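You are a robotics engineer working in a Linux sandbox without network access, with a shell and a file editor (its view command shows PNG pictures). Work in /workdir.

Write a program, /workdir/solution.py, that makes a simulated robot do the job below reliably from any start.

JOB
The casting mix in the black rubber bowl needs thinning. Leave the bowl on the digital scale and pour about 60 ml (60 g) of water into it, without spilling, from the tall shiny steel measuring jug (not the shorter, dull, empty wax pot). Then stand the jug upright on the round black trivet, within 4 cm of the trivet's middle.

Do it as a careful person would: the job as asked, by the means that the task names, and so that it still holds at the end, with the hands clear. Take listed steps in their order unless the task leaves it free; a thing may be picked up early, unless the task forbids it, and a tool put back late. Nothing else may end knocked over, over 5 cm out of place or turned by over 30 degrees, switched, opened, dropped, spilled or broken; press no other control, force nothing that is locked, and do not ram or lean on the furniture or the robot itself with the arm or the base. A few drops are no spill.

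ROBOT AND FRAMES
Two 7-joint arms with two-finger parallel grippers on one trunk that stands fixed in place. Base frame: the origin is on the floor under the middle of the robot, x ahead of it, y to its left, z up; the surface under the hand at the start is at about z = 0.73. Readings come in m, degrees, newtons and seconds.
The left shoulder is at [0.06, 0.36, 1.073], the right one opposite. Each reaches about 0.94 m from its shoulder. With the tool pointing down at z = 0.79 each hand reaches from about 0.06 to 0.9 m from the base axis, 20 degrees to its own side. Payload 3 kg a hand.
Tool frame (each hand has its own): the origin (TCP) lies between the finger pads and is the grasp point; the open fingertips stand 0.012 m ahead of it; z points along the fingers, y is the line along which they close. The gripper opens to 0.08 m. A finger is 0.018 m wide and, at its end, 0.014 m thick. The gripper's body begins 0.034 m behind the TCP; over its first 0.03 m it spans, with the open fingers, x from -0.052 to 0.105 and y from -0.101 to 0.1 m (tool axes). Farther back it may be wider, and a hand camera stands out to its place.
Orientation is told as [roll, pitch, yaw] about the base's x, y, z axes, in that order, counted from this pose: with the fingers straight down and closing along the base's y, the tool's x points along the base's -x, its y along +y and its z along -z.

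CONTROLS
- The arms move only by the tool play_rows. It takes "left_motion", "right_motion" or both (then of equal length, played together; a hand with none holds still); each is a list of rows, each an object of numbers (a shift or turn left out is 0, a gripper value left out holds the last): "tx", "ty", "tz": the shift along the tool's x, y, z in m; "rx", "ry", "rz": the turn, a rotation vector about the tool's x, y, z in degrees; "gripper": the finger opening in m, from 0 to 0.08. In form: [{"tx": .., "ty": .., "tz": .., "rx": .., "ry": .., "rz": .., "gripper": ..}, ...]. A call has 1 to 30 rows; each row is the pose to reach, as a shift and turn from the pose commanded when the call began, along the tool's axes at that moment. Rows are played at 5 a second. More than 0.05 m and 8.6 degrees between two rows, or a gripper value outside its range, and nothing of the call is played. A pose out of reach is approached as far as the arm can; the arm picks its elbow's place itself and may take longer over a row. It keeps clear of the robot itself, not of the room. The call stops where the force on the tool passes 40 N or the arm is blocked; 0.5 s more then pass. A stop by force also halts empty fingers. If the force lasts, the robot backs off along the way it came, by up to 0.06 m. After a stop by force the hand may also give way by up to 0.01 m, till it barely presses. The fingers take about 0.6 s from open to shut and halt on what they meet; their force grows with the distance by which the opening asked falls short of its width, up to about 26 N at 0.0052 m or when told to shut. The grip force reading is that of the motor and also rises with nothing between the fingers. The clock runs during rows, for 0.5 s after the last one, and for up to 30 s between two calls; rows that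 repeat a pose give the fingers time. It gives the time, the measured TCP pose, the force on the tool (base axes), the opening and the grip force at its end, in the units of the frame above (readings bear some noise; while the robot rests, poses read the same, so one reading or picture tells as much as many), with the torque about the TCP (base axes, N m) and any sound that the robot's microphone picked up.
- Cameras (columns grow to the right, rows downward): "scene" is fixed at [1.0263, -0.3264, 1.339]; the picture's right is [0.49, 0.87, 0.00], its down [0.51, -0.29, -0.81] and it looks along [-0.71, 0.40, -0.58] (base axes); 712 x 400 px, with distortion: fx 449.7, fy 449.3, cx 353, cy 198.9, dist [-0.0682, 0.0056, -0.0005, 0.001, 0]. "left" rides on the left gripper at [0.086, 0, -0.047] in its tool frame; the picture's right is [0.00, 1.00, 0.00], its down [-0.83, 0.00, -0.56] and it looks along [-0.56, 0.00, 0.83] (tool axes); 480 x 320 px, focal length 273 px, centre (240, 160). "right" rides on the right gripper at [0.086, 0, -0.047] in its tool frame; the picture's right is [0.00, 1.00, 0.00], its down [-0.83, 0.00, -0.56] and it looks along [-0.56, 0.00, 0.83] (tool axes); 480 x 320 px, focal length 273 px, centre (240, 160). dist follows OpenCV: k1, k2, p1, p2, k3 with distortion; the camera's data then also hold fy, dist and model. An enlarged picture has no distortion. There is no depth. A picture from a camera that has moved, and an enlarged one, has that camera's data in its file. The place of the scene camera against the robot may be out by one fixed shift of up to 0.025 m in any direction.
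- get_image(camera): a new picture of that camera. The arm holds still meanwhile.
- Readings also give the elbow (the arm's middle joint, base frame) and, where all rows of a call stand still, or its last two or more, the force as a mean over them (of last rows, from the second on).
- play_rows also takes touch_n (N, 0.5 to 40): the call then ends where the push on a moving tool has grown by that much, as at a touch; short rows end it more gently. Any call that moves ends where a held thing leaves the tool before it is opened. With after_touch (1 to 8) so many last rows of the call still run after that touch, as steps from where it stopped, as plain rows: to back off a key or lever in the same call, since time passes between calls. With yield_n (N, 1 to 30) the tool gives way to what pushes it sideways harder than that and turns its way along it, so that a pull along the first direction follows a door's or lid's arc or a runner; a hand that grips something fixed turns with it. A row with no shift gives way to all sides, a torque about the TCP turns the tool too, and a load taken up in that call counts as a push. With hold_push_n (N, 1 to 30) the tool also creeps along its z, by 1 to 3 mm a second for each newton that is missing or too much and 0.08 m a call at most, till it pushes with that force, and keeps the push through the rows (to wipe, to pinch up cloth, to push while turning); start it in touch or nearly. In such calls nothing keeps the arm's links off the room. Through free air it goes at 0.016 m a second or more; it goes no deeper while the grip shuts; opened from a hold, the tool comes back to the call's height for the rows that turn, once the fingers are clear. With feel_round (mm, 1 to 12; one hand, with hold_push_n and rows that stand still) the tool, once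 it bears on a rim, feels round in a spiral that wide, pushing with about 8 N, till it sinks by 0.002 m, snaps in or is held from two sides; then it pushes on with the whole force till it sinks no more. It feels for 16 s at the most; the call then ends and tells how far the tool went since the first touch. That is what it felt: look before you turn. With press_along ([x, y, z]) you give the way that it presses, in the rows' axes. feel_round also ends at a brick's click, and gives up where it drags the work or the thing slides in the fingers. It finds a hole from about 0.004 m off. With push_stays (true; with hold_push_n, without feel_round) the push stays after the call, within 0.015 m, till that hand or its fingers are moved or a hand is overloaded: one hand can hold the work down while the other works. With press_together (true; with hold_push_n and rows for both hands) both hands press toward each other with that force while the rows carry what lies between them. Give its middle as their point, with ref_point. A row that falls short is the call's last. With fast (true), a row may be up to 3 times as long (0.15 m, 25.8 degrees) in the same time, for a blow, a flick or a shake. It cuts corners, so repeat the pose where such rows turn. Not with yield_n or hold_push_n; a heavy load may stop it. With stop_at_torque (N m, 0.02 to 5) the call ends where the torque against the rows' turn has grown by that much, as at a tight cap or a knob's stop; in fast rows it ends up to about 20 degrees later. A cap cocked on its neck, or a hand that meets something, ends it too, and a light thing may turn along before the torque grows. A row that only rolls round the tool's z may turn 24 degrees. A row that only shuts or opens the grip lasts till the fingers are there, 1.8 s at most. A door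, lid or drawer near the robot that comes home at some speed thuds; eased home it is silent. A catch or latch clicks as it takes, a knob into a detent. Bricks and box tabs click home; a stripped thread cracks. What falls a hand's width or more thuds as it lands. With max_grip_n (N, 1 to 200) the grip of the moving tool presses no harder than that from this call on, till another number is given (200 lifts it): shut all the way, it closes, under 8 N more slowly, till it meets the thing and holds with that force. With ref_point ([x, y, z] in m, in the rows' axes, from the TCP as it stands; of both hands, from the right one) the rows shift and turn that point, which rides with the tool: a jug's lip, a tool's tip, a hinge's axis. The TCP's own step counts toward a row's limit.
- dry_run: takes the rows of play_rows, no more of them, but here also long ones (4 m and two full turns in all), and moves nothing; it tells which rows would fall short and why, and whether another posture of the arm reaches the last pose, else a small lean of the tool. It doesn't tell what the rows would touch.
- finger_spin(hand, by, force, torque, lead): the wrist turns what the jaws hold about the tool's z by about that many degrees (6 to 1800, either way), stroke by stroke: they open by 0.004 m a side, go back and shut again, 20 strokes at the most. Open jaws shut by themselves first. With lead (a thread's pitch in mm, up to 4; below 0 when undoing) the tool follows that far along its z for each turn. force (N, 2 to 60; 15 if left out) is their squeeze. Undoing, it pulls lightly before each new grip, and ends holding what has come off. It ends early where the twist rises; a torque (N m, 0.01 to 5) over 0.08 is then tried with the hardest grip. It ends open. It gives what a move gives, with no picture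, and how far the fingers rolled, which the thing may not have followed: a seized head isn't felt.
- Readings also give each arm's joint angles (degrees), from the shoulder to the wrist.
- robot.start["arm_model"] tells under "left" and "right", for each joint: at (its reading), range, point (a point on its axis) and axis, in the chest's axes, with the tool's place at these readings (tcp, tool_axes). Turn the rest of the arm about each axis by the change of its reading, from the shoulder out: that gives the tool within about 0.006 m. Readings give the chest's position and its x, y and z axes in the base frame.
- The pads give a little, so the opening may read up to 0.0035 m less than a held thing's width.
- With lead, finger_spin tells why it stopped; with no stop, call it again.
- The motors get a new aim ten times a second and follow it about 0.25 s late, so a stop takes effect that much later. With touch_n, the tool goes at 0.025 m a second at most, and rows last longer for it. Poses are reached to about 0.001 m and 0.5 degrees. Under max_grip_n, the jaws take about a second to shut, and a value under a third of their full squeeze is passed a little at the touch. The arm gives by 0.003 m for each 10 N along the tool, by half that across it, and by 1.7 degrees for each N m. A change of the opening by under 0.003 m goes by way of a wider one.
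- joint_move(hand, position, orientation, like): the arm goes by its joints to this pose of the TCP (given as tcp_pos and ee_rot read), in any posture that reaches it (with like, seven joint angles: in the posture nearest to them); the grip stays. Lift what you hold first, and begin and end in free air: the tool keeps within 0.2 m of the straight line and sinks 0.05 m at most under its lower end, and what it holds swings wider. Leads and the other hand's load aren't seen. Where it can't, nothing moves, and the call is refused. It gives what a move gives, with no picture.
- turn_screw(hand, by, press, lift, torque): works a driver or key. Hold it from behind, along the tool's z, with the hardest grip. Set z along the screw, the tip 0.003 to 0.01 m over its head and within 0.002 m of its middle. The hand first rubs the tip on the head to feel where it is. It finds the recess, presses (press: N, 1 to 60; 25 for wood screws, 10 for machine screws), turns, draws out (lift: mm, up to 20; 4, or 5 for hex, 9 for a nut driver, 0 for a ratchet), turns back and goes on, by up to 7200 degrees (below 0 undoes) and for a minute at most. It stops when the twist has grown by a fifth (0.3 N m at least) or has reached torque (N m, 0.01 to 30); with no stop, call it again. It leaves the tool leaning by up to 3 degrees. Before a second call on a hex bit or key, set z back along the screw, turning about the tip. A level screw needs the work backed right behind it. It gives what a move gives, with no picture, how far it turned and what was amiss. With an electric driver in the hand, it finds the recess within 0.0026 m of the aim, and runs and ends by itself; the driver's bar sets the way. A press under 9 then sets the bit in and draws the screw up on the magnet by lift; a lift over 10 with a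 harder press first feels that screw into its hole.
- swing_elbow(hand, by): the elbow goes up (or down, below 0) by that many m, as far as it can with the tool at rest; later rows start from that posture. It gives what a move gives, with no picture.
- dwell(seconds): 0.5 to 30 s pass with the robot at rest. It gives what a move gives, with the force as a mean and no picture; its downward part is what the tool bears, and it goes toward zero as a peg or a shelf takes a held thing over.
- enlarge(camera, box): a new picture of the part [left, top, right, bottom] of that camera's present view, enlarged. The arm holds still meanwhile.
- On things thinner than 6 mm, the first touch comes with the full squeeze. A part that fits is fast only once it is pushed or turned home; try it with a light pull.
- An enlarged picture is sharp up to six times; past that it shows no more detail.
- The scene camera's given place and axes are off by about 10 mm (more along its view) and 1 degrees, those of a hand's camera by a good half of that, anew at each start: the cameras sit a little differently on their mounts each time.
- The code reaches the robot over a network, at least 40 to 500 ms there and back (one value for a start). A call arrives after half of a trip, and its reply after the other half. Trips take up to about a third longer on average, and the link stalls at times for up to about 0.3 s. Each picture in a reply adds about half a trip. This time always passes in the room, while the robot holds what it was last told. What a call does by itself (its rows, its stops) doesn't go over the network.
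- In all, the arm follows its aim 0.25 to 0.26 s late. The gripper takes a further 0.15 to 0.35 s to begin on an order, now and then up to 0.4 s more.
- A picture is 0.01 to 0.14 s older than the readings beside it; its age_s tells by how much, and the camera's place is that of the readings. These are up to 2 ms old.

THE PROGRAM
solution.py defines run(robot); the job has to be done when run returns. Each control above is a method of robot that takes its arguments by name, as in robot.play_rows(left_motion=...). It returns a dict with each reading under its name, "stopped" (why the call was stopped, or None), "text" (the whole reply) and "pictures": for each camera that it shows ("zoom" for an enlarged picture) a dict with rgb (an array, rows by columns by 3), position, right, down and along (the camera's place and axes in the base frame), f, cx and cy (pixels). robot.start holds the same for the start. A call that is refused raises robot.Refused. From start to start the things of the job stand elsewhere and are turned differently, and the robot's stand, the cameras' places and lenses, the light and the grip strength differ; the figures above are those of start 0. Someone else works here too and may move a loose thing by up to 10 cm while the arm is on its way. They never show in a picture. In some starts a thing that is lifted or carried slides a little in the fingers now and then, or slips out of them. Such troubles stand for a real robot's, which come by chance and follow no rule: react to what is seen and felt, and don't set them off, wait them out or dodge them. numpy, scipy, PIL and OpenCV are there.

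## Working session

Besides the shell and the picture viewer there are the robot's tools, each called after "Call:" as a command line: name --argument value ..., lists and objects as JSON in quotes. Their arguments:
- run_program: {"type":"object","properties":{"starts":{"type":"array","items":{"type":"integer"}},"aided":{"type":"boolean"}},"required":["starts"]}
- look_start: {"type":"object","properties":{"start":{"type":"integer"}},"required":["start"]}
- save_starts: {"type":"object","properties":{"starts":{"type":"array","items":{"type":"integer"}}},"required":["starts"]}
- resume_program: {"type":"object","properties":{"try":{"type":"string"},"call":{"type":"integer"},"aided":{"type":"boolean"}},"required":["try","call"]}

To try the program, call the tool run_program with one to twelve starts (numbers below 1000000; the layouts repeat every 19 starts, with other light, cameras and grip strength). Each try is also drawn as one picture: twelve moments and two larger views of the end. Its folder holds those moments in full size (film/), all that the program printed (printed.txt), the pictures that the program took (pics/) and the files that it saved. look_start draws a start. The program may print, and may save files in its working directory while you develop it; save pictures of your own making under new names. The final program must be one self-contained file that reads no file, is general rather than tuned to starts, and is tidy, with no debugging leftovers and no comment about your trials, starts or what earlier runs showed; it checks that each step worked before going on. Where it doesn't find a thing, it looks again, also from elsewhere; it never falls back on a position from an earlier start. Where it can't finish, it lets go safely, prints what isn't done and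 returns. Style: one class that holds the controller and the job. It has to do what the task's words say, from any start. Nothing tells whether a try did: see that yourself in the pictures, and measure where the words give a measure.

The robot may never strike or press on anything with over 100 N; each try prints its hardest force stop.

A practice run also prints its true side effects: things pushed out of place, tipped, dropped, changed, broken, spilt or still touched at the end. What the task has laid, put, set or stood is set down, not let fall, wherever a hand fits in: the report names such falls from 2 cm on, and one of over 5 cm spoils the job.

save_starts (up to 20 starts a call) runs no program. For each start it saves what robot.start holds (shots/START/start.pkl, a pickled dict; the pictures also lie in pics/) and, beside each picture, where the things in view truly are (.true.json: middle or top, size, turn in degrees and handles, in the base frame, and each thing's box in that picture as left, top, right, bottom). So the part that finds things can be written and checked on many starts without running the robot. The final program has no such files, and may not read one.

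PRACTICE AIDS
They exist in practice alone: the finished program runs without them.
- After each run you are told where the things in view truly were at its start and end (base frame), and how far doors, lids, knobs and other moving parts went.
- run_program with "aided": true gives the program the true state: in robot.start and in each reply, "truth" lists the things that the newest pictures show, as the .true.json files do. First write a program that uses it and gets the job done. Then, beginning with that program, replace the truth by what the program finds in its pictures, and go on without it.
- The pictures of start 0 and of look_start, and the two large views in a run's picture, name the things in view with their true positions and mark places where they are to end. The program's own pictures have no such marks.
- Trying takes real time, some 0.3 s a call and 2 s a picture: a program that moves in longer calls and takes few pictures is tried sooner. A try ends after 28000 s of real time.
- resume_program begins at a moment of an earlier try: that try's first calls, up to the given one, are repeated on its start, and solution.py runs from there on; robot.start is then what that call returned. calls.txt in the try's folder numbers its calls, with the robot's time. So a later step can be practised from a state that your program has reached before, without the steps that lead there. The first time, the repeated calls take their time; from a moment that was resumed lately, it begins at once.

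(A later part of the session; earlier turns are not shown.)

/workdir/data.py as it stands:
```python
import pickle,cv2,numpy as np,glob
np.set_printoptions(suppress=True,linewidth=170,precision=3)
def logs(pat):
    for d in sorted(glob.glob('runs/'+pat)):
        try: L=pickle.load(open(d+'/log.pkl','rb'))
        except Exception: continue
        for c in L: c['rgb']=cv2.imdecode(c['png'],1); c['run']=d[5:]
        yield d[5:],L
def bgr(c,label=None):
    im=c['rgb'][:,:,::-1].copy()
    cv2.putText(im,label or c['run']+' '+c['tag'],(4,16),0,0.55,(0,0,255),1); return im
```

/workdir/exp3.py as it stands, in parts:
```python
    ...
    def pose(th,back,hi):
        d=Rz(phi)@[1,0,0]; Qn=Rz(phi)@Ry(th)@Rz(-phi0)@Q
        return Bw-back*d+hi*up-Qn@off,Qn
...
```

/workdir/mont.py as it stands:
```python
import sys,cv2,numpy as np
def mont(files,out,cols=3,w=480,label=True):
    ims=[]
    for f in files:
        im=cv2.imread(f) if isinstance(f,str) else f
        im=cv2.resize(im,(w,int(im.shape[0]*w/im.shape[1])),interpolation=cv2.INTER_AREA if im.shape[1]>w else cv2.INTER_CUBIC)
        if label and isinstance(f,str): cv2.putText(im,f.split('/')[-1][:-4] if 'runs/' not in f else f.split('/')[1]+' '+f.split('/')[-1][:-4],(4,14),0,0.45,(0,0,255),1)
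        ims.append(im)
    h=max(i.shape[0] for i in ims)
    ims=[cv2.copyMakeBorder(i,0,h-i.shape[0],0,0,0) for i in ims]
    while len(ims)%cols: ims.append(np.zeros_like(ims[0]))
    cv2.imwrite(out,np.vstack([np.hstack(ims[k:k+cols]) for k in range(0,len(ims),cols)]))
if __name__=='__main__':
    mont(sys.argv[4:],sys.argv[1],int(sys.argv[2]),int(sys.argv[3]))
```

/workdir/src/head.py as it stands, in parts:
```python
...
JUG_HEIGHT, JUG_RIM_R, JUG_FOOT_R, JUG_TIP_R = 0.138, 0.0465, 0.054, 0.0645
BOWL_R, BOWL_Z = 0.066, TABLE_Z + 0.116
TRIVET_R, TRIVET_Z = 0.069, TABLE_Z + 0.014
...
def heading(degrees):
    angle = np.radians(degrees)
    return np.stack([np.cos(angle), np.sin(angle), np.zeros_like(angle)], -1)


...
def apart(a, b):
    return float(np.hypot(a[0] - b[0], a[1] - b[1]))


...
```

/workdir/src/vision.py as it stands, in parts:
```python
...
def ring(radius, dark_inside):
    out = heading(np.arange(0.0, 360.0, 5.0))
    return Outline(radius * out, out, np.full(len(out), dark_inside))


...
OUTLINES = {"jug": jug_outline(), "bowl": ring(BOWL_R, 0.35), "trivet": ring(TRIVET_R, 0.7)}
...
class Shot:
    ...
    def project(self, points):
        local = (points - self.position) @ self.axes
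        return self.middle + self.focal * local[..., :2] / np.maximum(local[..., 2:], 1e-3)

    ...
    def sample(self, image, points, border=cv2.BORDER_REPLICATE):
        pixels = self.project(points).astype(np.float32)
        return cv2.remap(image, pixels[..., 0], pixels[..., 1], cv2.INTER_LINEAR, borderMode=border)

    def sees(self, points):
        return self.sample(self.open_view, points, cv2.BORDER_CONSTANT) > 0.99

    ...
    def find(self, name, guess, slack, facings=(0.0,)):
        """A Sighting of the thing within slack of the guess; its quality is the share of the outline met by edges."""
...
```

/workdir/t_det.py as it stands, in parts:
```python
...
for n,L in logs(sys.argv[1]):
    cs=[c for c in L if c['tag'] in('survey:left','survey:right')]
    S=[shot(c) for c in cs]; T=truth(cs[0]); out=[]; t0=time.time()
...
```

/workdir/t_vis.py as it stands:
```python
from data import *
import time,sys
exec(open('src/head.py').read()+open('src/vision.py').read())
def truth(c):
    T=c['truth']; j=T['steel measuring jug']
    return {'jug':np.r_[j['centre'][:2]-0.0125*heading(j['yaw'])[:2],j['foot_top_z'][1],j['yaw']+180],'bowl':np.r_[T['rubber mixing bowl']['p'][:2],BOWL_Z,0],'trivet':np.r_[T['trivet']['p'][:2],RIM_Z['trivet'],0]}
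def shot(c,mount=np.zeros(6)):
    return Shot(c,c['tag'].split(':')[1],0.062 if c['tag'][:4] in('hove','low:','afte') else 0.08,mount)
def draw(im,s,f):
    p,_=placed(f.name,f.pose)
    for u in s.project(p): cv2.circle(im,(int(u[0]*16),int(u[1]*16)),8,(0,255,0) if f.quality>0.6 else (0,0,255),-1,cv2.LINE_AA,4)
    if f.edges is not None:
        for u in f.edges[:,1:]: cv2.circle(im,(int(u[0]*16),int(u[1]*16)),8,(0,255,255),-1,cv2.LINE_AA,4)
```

```bash
cd /workdir && cat > /tmp/m2.py <<'E'
import sys; sys.path.insert(0,'/workdir')
from t_vis import *
from mont import mont
ims=[]
for n,L in logs('006*'):
    for c in L:
        if not c['tag'].startswith('survey'): continue
        s=shot(c); T=truth(c); table=np.percentile(s.level[s.open_view>0],65); o=[]
        for k,r in (('bowl',BOWL_R),('trivet',TRIVET_R),('jug',JUG_RIM_R)):
            f=s.find(k,T[k],0.03,np.arange(0,360,10.) if k=='jug' else [0.])
            prof=[]
            for q in (0.3,0.6,0.85,1.2):
                p=T[k][:3]+(f.pose[:3]-T[k][:3])*(apart(f.pose,T[k])<0.022)+q*r*heading(np.arange(0,360,10.))[None]
                v=(table-s.sample(s.level,p))[s.sees(p)]; prof.append(np.mean(v) if len(v) else np.nan)
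            o.append('%s q%.2f@%2d %s'%(k,f.quality,1000*apart(f.pose,T[k]),np.round(prof,1)))
        print(n,c['tag'][7],round(np.exp(table)-12),*o,sep=' | ')
        rgb=cv2.GaussianBlur(s.rgb.astype(np.float32),(0,0),1.2)+12; lg=np.log(rgb); ch=lg-lg.mean(2,keepdims=True); ch-=np.median(ch.reshape(-1,3),0); col=np.linalg.norm(ch,axis=2)
        ims.append(cv2.applyColorMap(np.clip(col*700,0,255).astype(np.uint8),cv2.COLORMAP_JET))
mont(ims,'v/a.png',4,400)
E
python /tmp/m2.py
```

```text
006_start2 | l | 120 | bowl q0.66@19 [0.2 0.8 1.  0.7] | trivet q0.94@13 [0.8 0.8 0.8 0.1] | jug q0.78@14 [0.5 0.5 0.5 0.3]
006_start2 | r | 119 | bowl q0.78@ 6 [0.2 0.7 1.3 0.6] | trivet q0.99@13 [0.7 0.7 0.8 0.1] | jug q0.94@ 9 [0.8 0.6 0.6 0.1]
006_start3 | l | 130 | bowl q0.56@33 [nan nan 1.3 1.2] | trivet q0.96@17 [0.7 0.7 0.7 0.2] | jug q0.91@14 [0.4 0.4 0.5 0.2]
006_start3 | r | 128 | bowl q0.44@30 [0.1 0.8 1.1 0.7] | trivet q0.99@ 7 [0.9 0.9 0.9 0.3] | jug q0.89@ 4 [0.8 0.8 0.8 0.2]
006_start4 | l | 133 | bowl q0.41@33 [0.3 0.9 1.1 0.9] | trivet q0.93@ 7 [1.  0.9 0.9 0.3] | jug q0.85@ 6 [0.6 0.5 0.5 0.3]
006_start4 | r | 141 | bowl q0.74@ 3 [0.1 0.7 1.2 0.7] | trivet q0.93@ 8 [0.9 1.  1.  0.3] | jug q0.87@ 7 [0.6 0.6 0.6 0.4]
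006_start5 | l | 110 | bowl q0.88@12 [0.3 0.9 1.  0.6] | trivet q0.99@ 5 [0.6 0.6 0.7 0. ] | jug q0.97@12 [0.8 0.8 0.8 0.2]
006_start5 | r | 136 | bowl q0.85@ 6 [0.  0.7 1.1 0.6] | trivet q1.00@ 6 [0.7 0.7 0.8 0.1] | jug q0.78@ 8 [0.4 0.4 0.5 0.3]
006_start6 | l | 147 | bowl q0.86@20 [0.5 1.  1.1 0.5] | trivet q0.92@22 [0.9 0.8 0.7 0.3] | jug q0.87@19 [0.5 0.5 0.5 0.1]
006_start6 | r | 138 | bowl q0.82@ 7 [0.1 0.7 1.3 0.6] | trivet q0.88@ 5 [0.9 0.9 1.  0.3] | jug q0.96@ 7 [0.7 0.7 0.7 0.1]
006_start7 | l | 137 | bowl q0.83@ 7 [0.2 0.7 0.9 0.8] | trivet q0.90@ 4 [0.9 0.9 1.  0.2] | jug q0.81@ 1 [0.4 0.5 0.4 0.2]
006_start7 | r | 144 | bowl q0.74@ 5 [0.1 0.7 1.1 0.6] | trivet q0.86@ 6 [1.  1.1 1.1 0.3] | jug q0.93@ 5 [0.8 0.7 0.8 0.2]
006_start8 | l | 136 | bowl q0.67@16 [0.1 0.5 0.9 1. ] | trivet q1.00@ 6 [0.5 0.5 0.6 0.1] | jug q0.92@ 4 [0.7 0.7 0.7 0.1]
006_start8 | r | 102 | bowl q0.79@ 8 [0.1 0.7 1.2 0.5] | trivet q0.96@ 7 [0.7 0.7 0.8 0.1] | jug q0.73@ 8 [0.5 0.5 0.5 0.4]
006_start9 | l | 122 | bowl q0.31@31 [0.2 0.6 0.7 1. ] | trivet q0.75@ 3 [0.9 0.9 0.9 0.2] | jug q0.87@ 7 [0.4 0.5 0.4 0.2]
006_start9 | r | 130 | bowl q0.66@ 2 [0.1 0.7 1.1 0.7] | trivet q0.85@ 3 [0.9 0.8 0.9 0.4] | jug q0.85@ 3 [0.6 0.6 0.6 0.1]
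```

View /workdir/v/a.png

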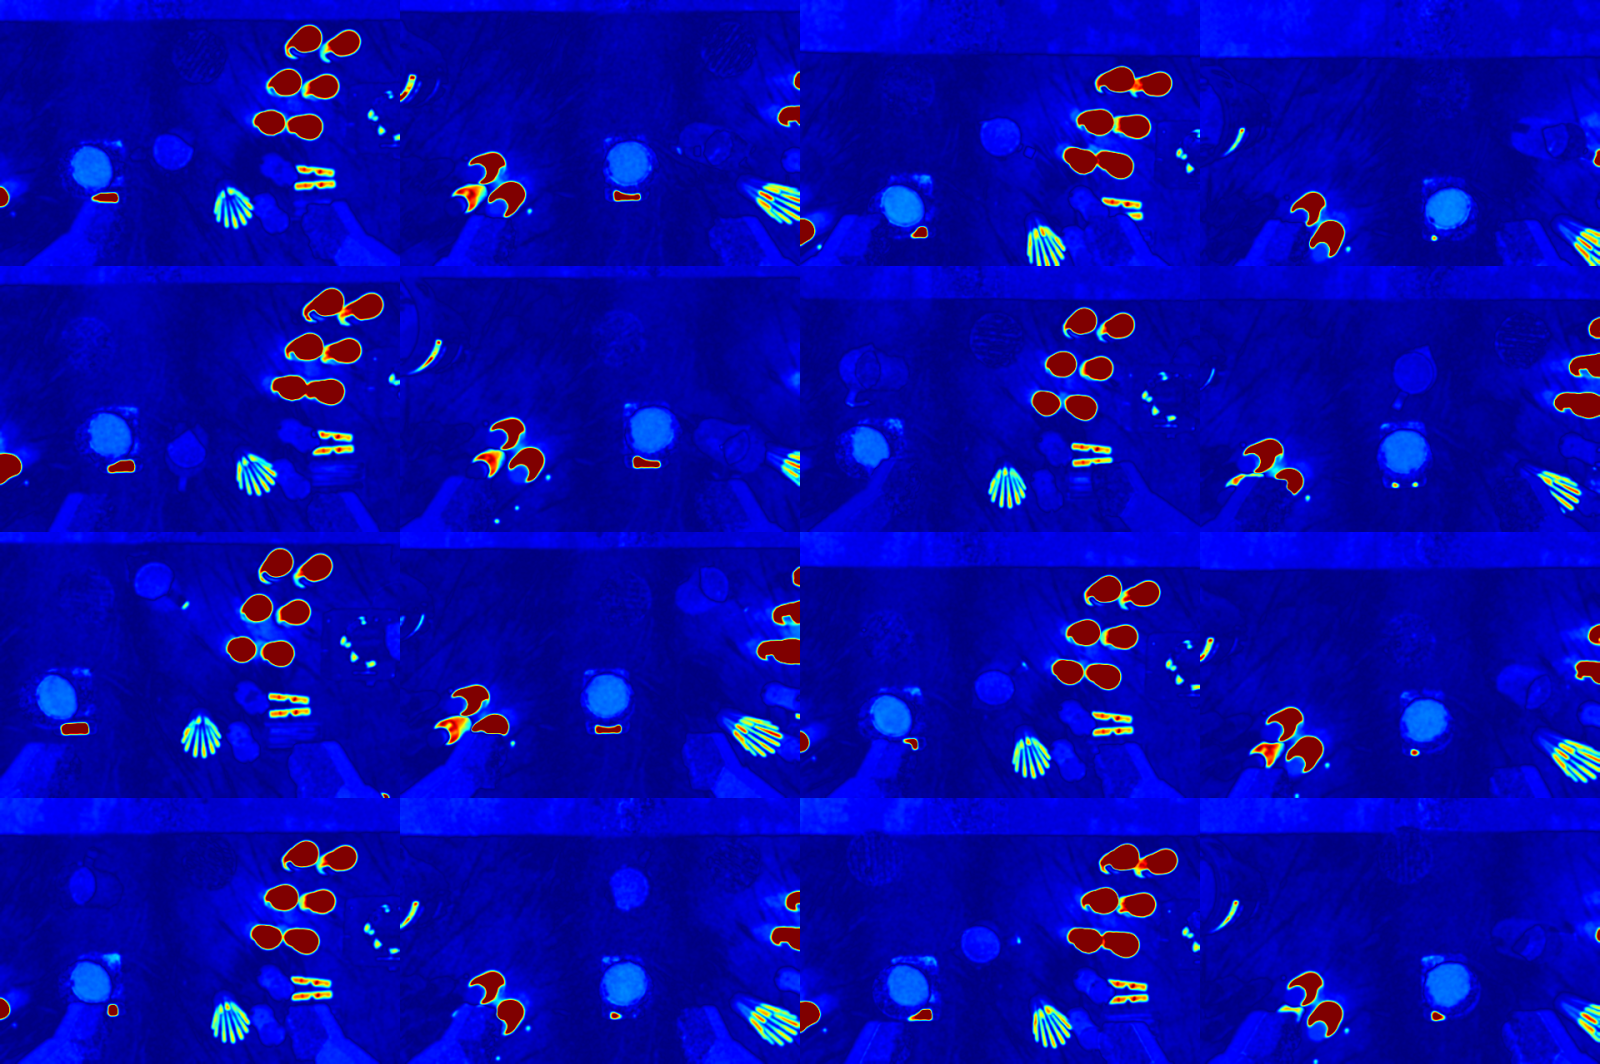

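```bash
cd /workdir && cat > /tmp/m2.py <<'E'
import sys; sys.path.insert(0,'/workdir')
from t_vis import *
from mont import mont
ims=[]
for n,L in logs('006*'):
    cs=[c for c in L if c['tag'] in('disp0:left','disp52.5:left','dispend:left')]
    ims+= [bgr(c) for c in cs]
    if cs: print(n,cs[0]['rgb'].shape,cs[0]['f'],cs[0]['cx'],cs[0]['cy'])
    for c in L:
        if c['tag']=='survey:right':
            s=shot(c); T=truth(c); f=s.find('bowl',T['bowl'],0.012)
            best=[]
            for z in np.arange(0.765,0.83,0.005):
                OUTLINES['mix']=ring(0.047,0); 
            lv=cv2.GaussianBlur(s.level,(0,0),0.7); u=s.project(T['bowl'][:3]-[0,0,0.055]).astype(int); m=(lv>lv[u[1],u[0]]-0.5).astype(np.uint8); nn,lab=cv2.connectedComponents(m); m=lab==lab[u[1],u[0]]
            print('  mix px radius',np.sqrt(m.sum()/np.pi).round(1),'-> r at drop .055',(np.sqrt(m.sum()/np.pi)*((T['bowl'][:3]-[0,0,0.055]-s.position)@s.axes[:,2])/s.focal).round(4))
mont(ims,'v/a.png',6,320)
E
python /tmp/m2.py
```

```text
006_start2 (320, 480, 3) 1618.7 245.9 165.9
  mix px radius 24.8 -> r at drop .055 0.0515
006_start3 (320, 480, 3) 1618.7 245.9 160.0
  mix px radius 23.7 -> r at drop .055 0.05
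006_start4 (320, 480, 3) 1618.7 251.9 154.1
  mix px radius 25.3 -> r at drop .055 0.0525
006_start5 (320, 480, 3) 1618.7 263.7 165.9
  mix px radius 24.5 -> r at drop .055 0.0512
006_start6 (320, 480, 3) 1618.7 245.9 171.9
  mix px radius 23.9 -> r at drop .055 0.0497
006_start7 (320, 480, 3) 1618.7 245.9 160.0
  mix px radius 24.6 -> r at drop .055 0.0517
006_start8 (320, 480, 3) 1618.7 240.0 165.9
  mix px radius 24.1 -> r at drop .055 0.0505
006_start9 (320, 480, 3) 1618.7 240.0 160.0
  mix px radius 25.1 -> r at drop .055 0.0524
```

View /workdir/v/a.png

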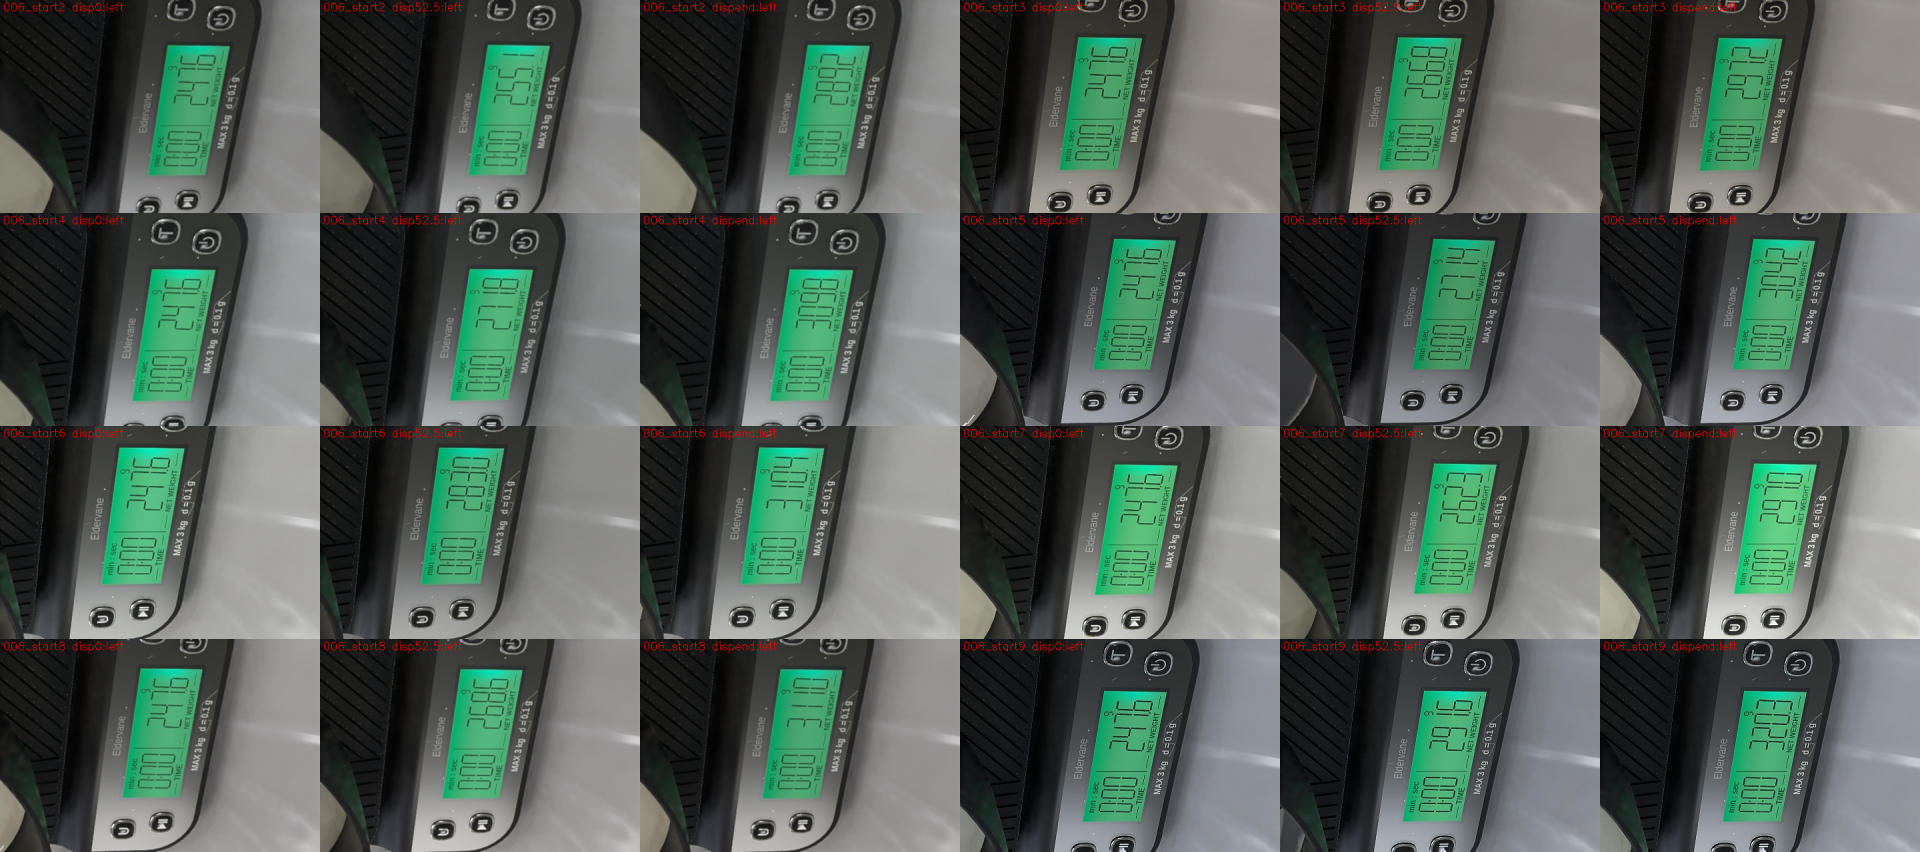

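```bash
cd /workdir && cat > src/display.py <<'E'


# The scale's display, laid out on a 400 x 160 raster: the weight's four digits and their seven bars.
DISPLAY_SIZE = np.array([400, 160])


def green_patch(rgb, near):
    """The mask of the display's green glow that lies closest to this pixel, or None."""
    colour = np.log(cv2.GaussianBlur(np.asarray(rgb, np.float32), (0, 0), 0.8) + 12.0)
    green = colour[..., 1] - np.maximum(colour[..., 0], colour[..., 2] - 0.15)
    glow = (green > 0.25) & (colour[..., 1] > np.percentile(colour[..., 1], 60) - 0.3)
    count, labels, stats, middles = cv2.connectedComponentsWithStats(glow.astype(np.uint8))
    sizeable = [k for k in range(1, count) if stats[k, 4] >= 0.25 * stats[1:, 4].max()]
    return labels == min(sizeable, key=lambda k: np.linalg.norm(middles[k] - near)) if sizeable else None


def straighten_display(rgb, up):
    """The display in an enlarged picture, cut out and set upright; up is the way to its top edge in the picture."""
    patch = green_patch(rgb, np.array(rgb.shape[1::-1]) / 2)
    if patch is None or patch.sum() < 1500:
        return None
    border = max(cv2.findContours(patch.astype(np.uint8), cv2.RETR_EXTERNAL, cv2.CHAIN_APPROX_NONE)[0], key=len)
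    hull = cv2.convexHull(border)
    corners = cv2.approxPolyDP(hull, 0.03 * cv2.arcLength(hull, True), True)[:, 0].astype(float)
    if len(corners) != 4:
        return None
    border, lines = border[:, 0].astype(np.float32), []
    for a, b in zip(corners, np.roll(corners, -1, 0)):
        along, across = ((border - a) @ np.array([b - a, (b - a)[::-1] * [1, -1]]).T / np.sum((b - a) ** 2)).T
        near = (np.abs(along - 0.5) < 0.42) & (np.abs(across) * np.linalg.norm(b - a) < 5)
        if near.sum() < 10:
            return None
        dx, dy, x, y = cv2.fitLine(border[near], cv2.DIST_HUBER, 0, 0.01, 0.01)[:, 0]
        lines.append(np.cross([x, y, 1.0], [x + dx, y + dy, 1.0]))
    corners = np.cross(np.roll(lines, 1, 0), lines)
    corners = corners[:, :2] / corners[:, 2:]
    first = np.argmax((corners + np.roll(corners, -1, 0)) @ up)
    target = np.array([[0, 0], [1, 0], [1, 1], [0, 1]]) * DISPLAY_SIZE
    warp = cv2.getPerspectiveTransform(np.roll(corners, -first, 0).astype(np.float32), target.astype(np.float32))
    return cv2.warpPerspective(np.ascontiguousarray(rgb[..., 1]), warp, tuple(map(int, DISPLAY_SIZE)), flags=cv2.INTER_CUBIC)
E
cat > t_disp.py <<'E'
from t_vis import *
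exec(open('src/display.py').read())
from mont import mont
F=[]
for n,L in logs('00[56]*'):
    for c in L:
        if c.get('zoom') or c['tag'].startswith('disp'):
            up=np.array([-np.array(c['right'])[0],-np.array(c['down'])[0]])
            f=straighten_display(c['rgb'],up/np.linalg.norm(up))
            if f is None: print('none',n,c['tag'])
            else: F.append((n,c['tag'],f))
print(len(F)); pickle.dump(F,open('v/flat.pkl','wb'))
mont([cv2.cvtColor(f[2],8) for f in F[:48]],'v/a.png',6,320)
m=np.mean([f[2]/np.median(f[2]) for f in F],0); mn=np.percentile([f[2]/np.median(f[2]) for f in F],10,axis=0)
im=cv2.resize(np.clip((np.vstack([m,mn])-0.4)*380,0,255).astype(np.uint8),None,fx=4,fy=4,interpolation=cv2.INTER_CUBIC); im=cv2.cvtColor(im,8)
for x in range(0,400,10): im[::8,x*4]=(0,0,255); cv2.putText(im,str(x),(x*4,10),0,0.35,(0,0,255))
for y in range(0,320,10): im[y*4,::8]=(0,0,255); cv2.putText(im,str(y%160),(0,y*4),0,0.35,(0,0,255))
cv2.imwrite('v/b.png',im)
E
python t_disp.py
```

```text
73
```

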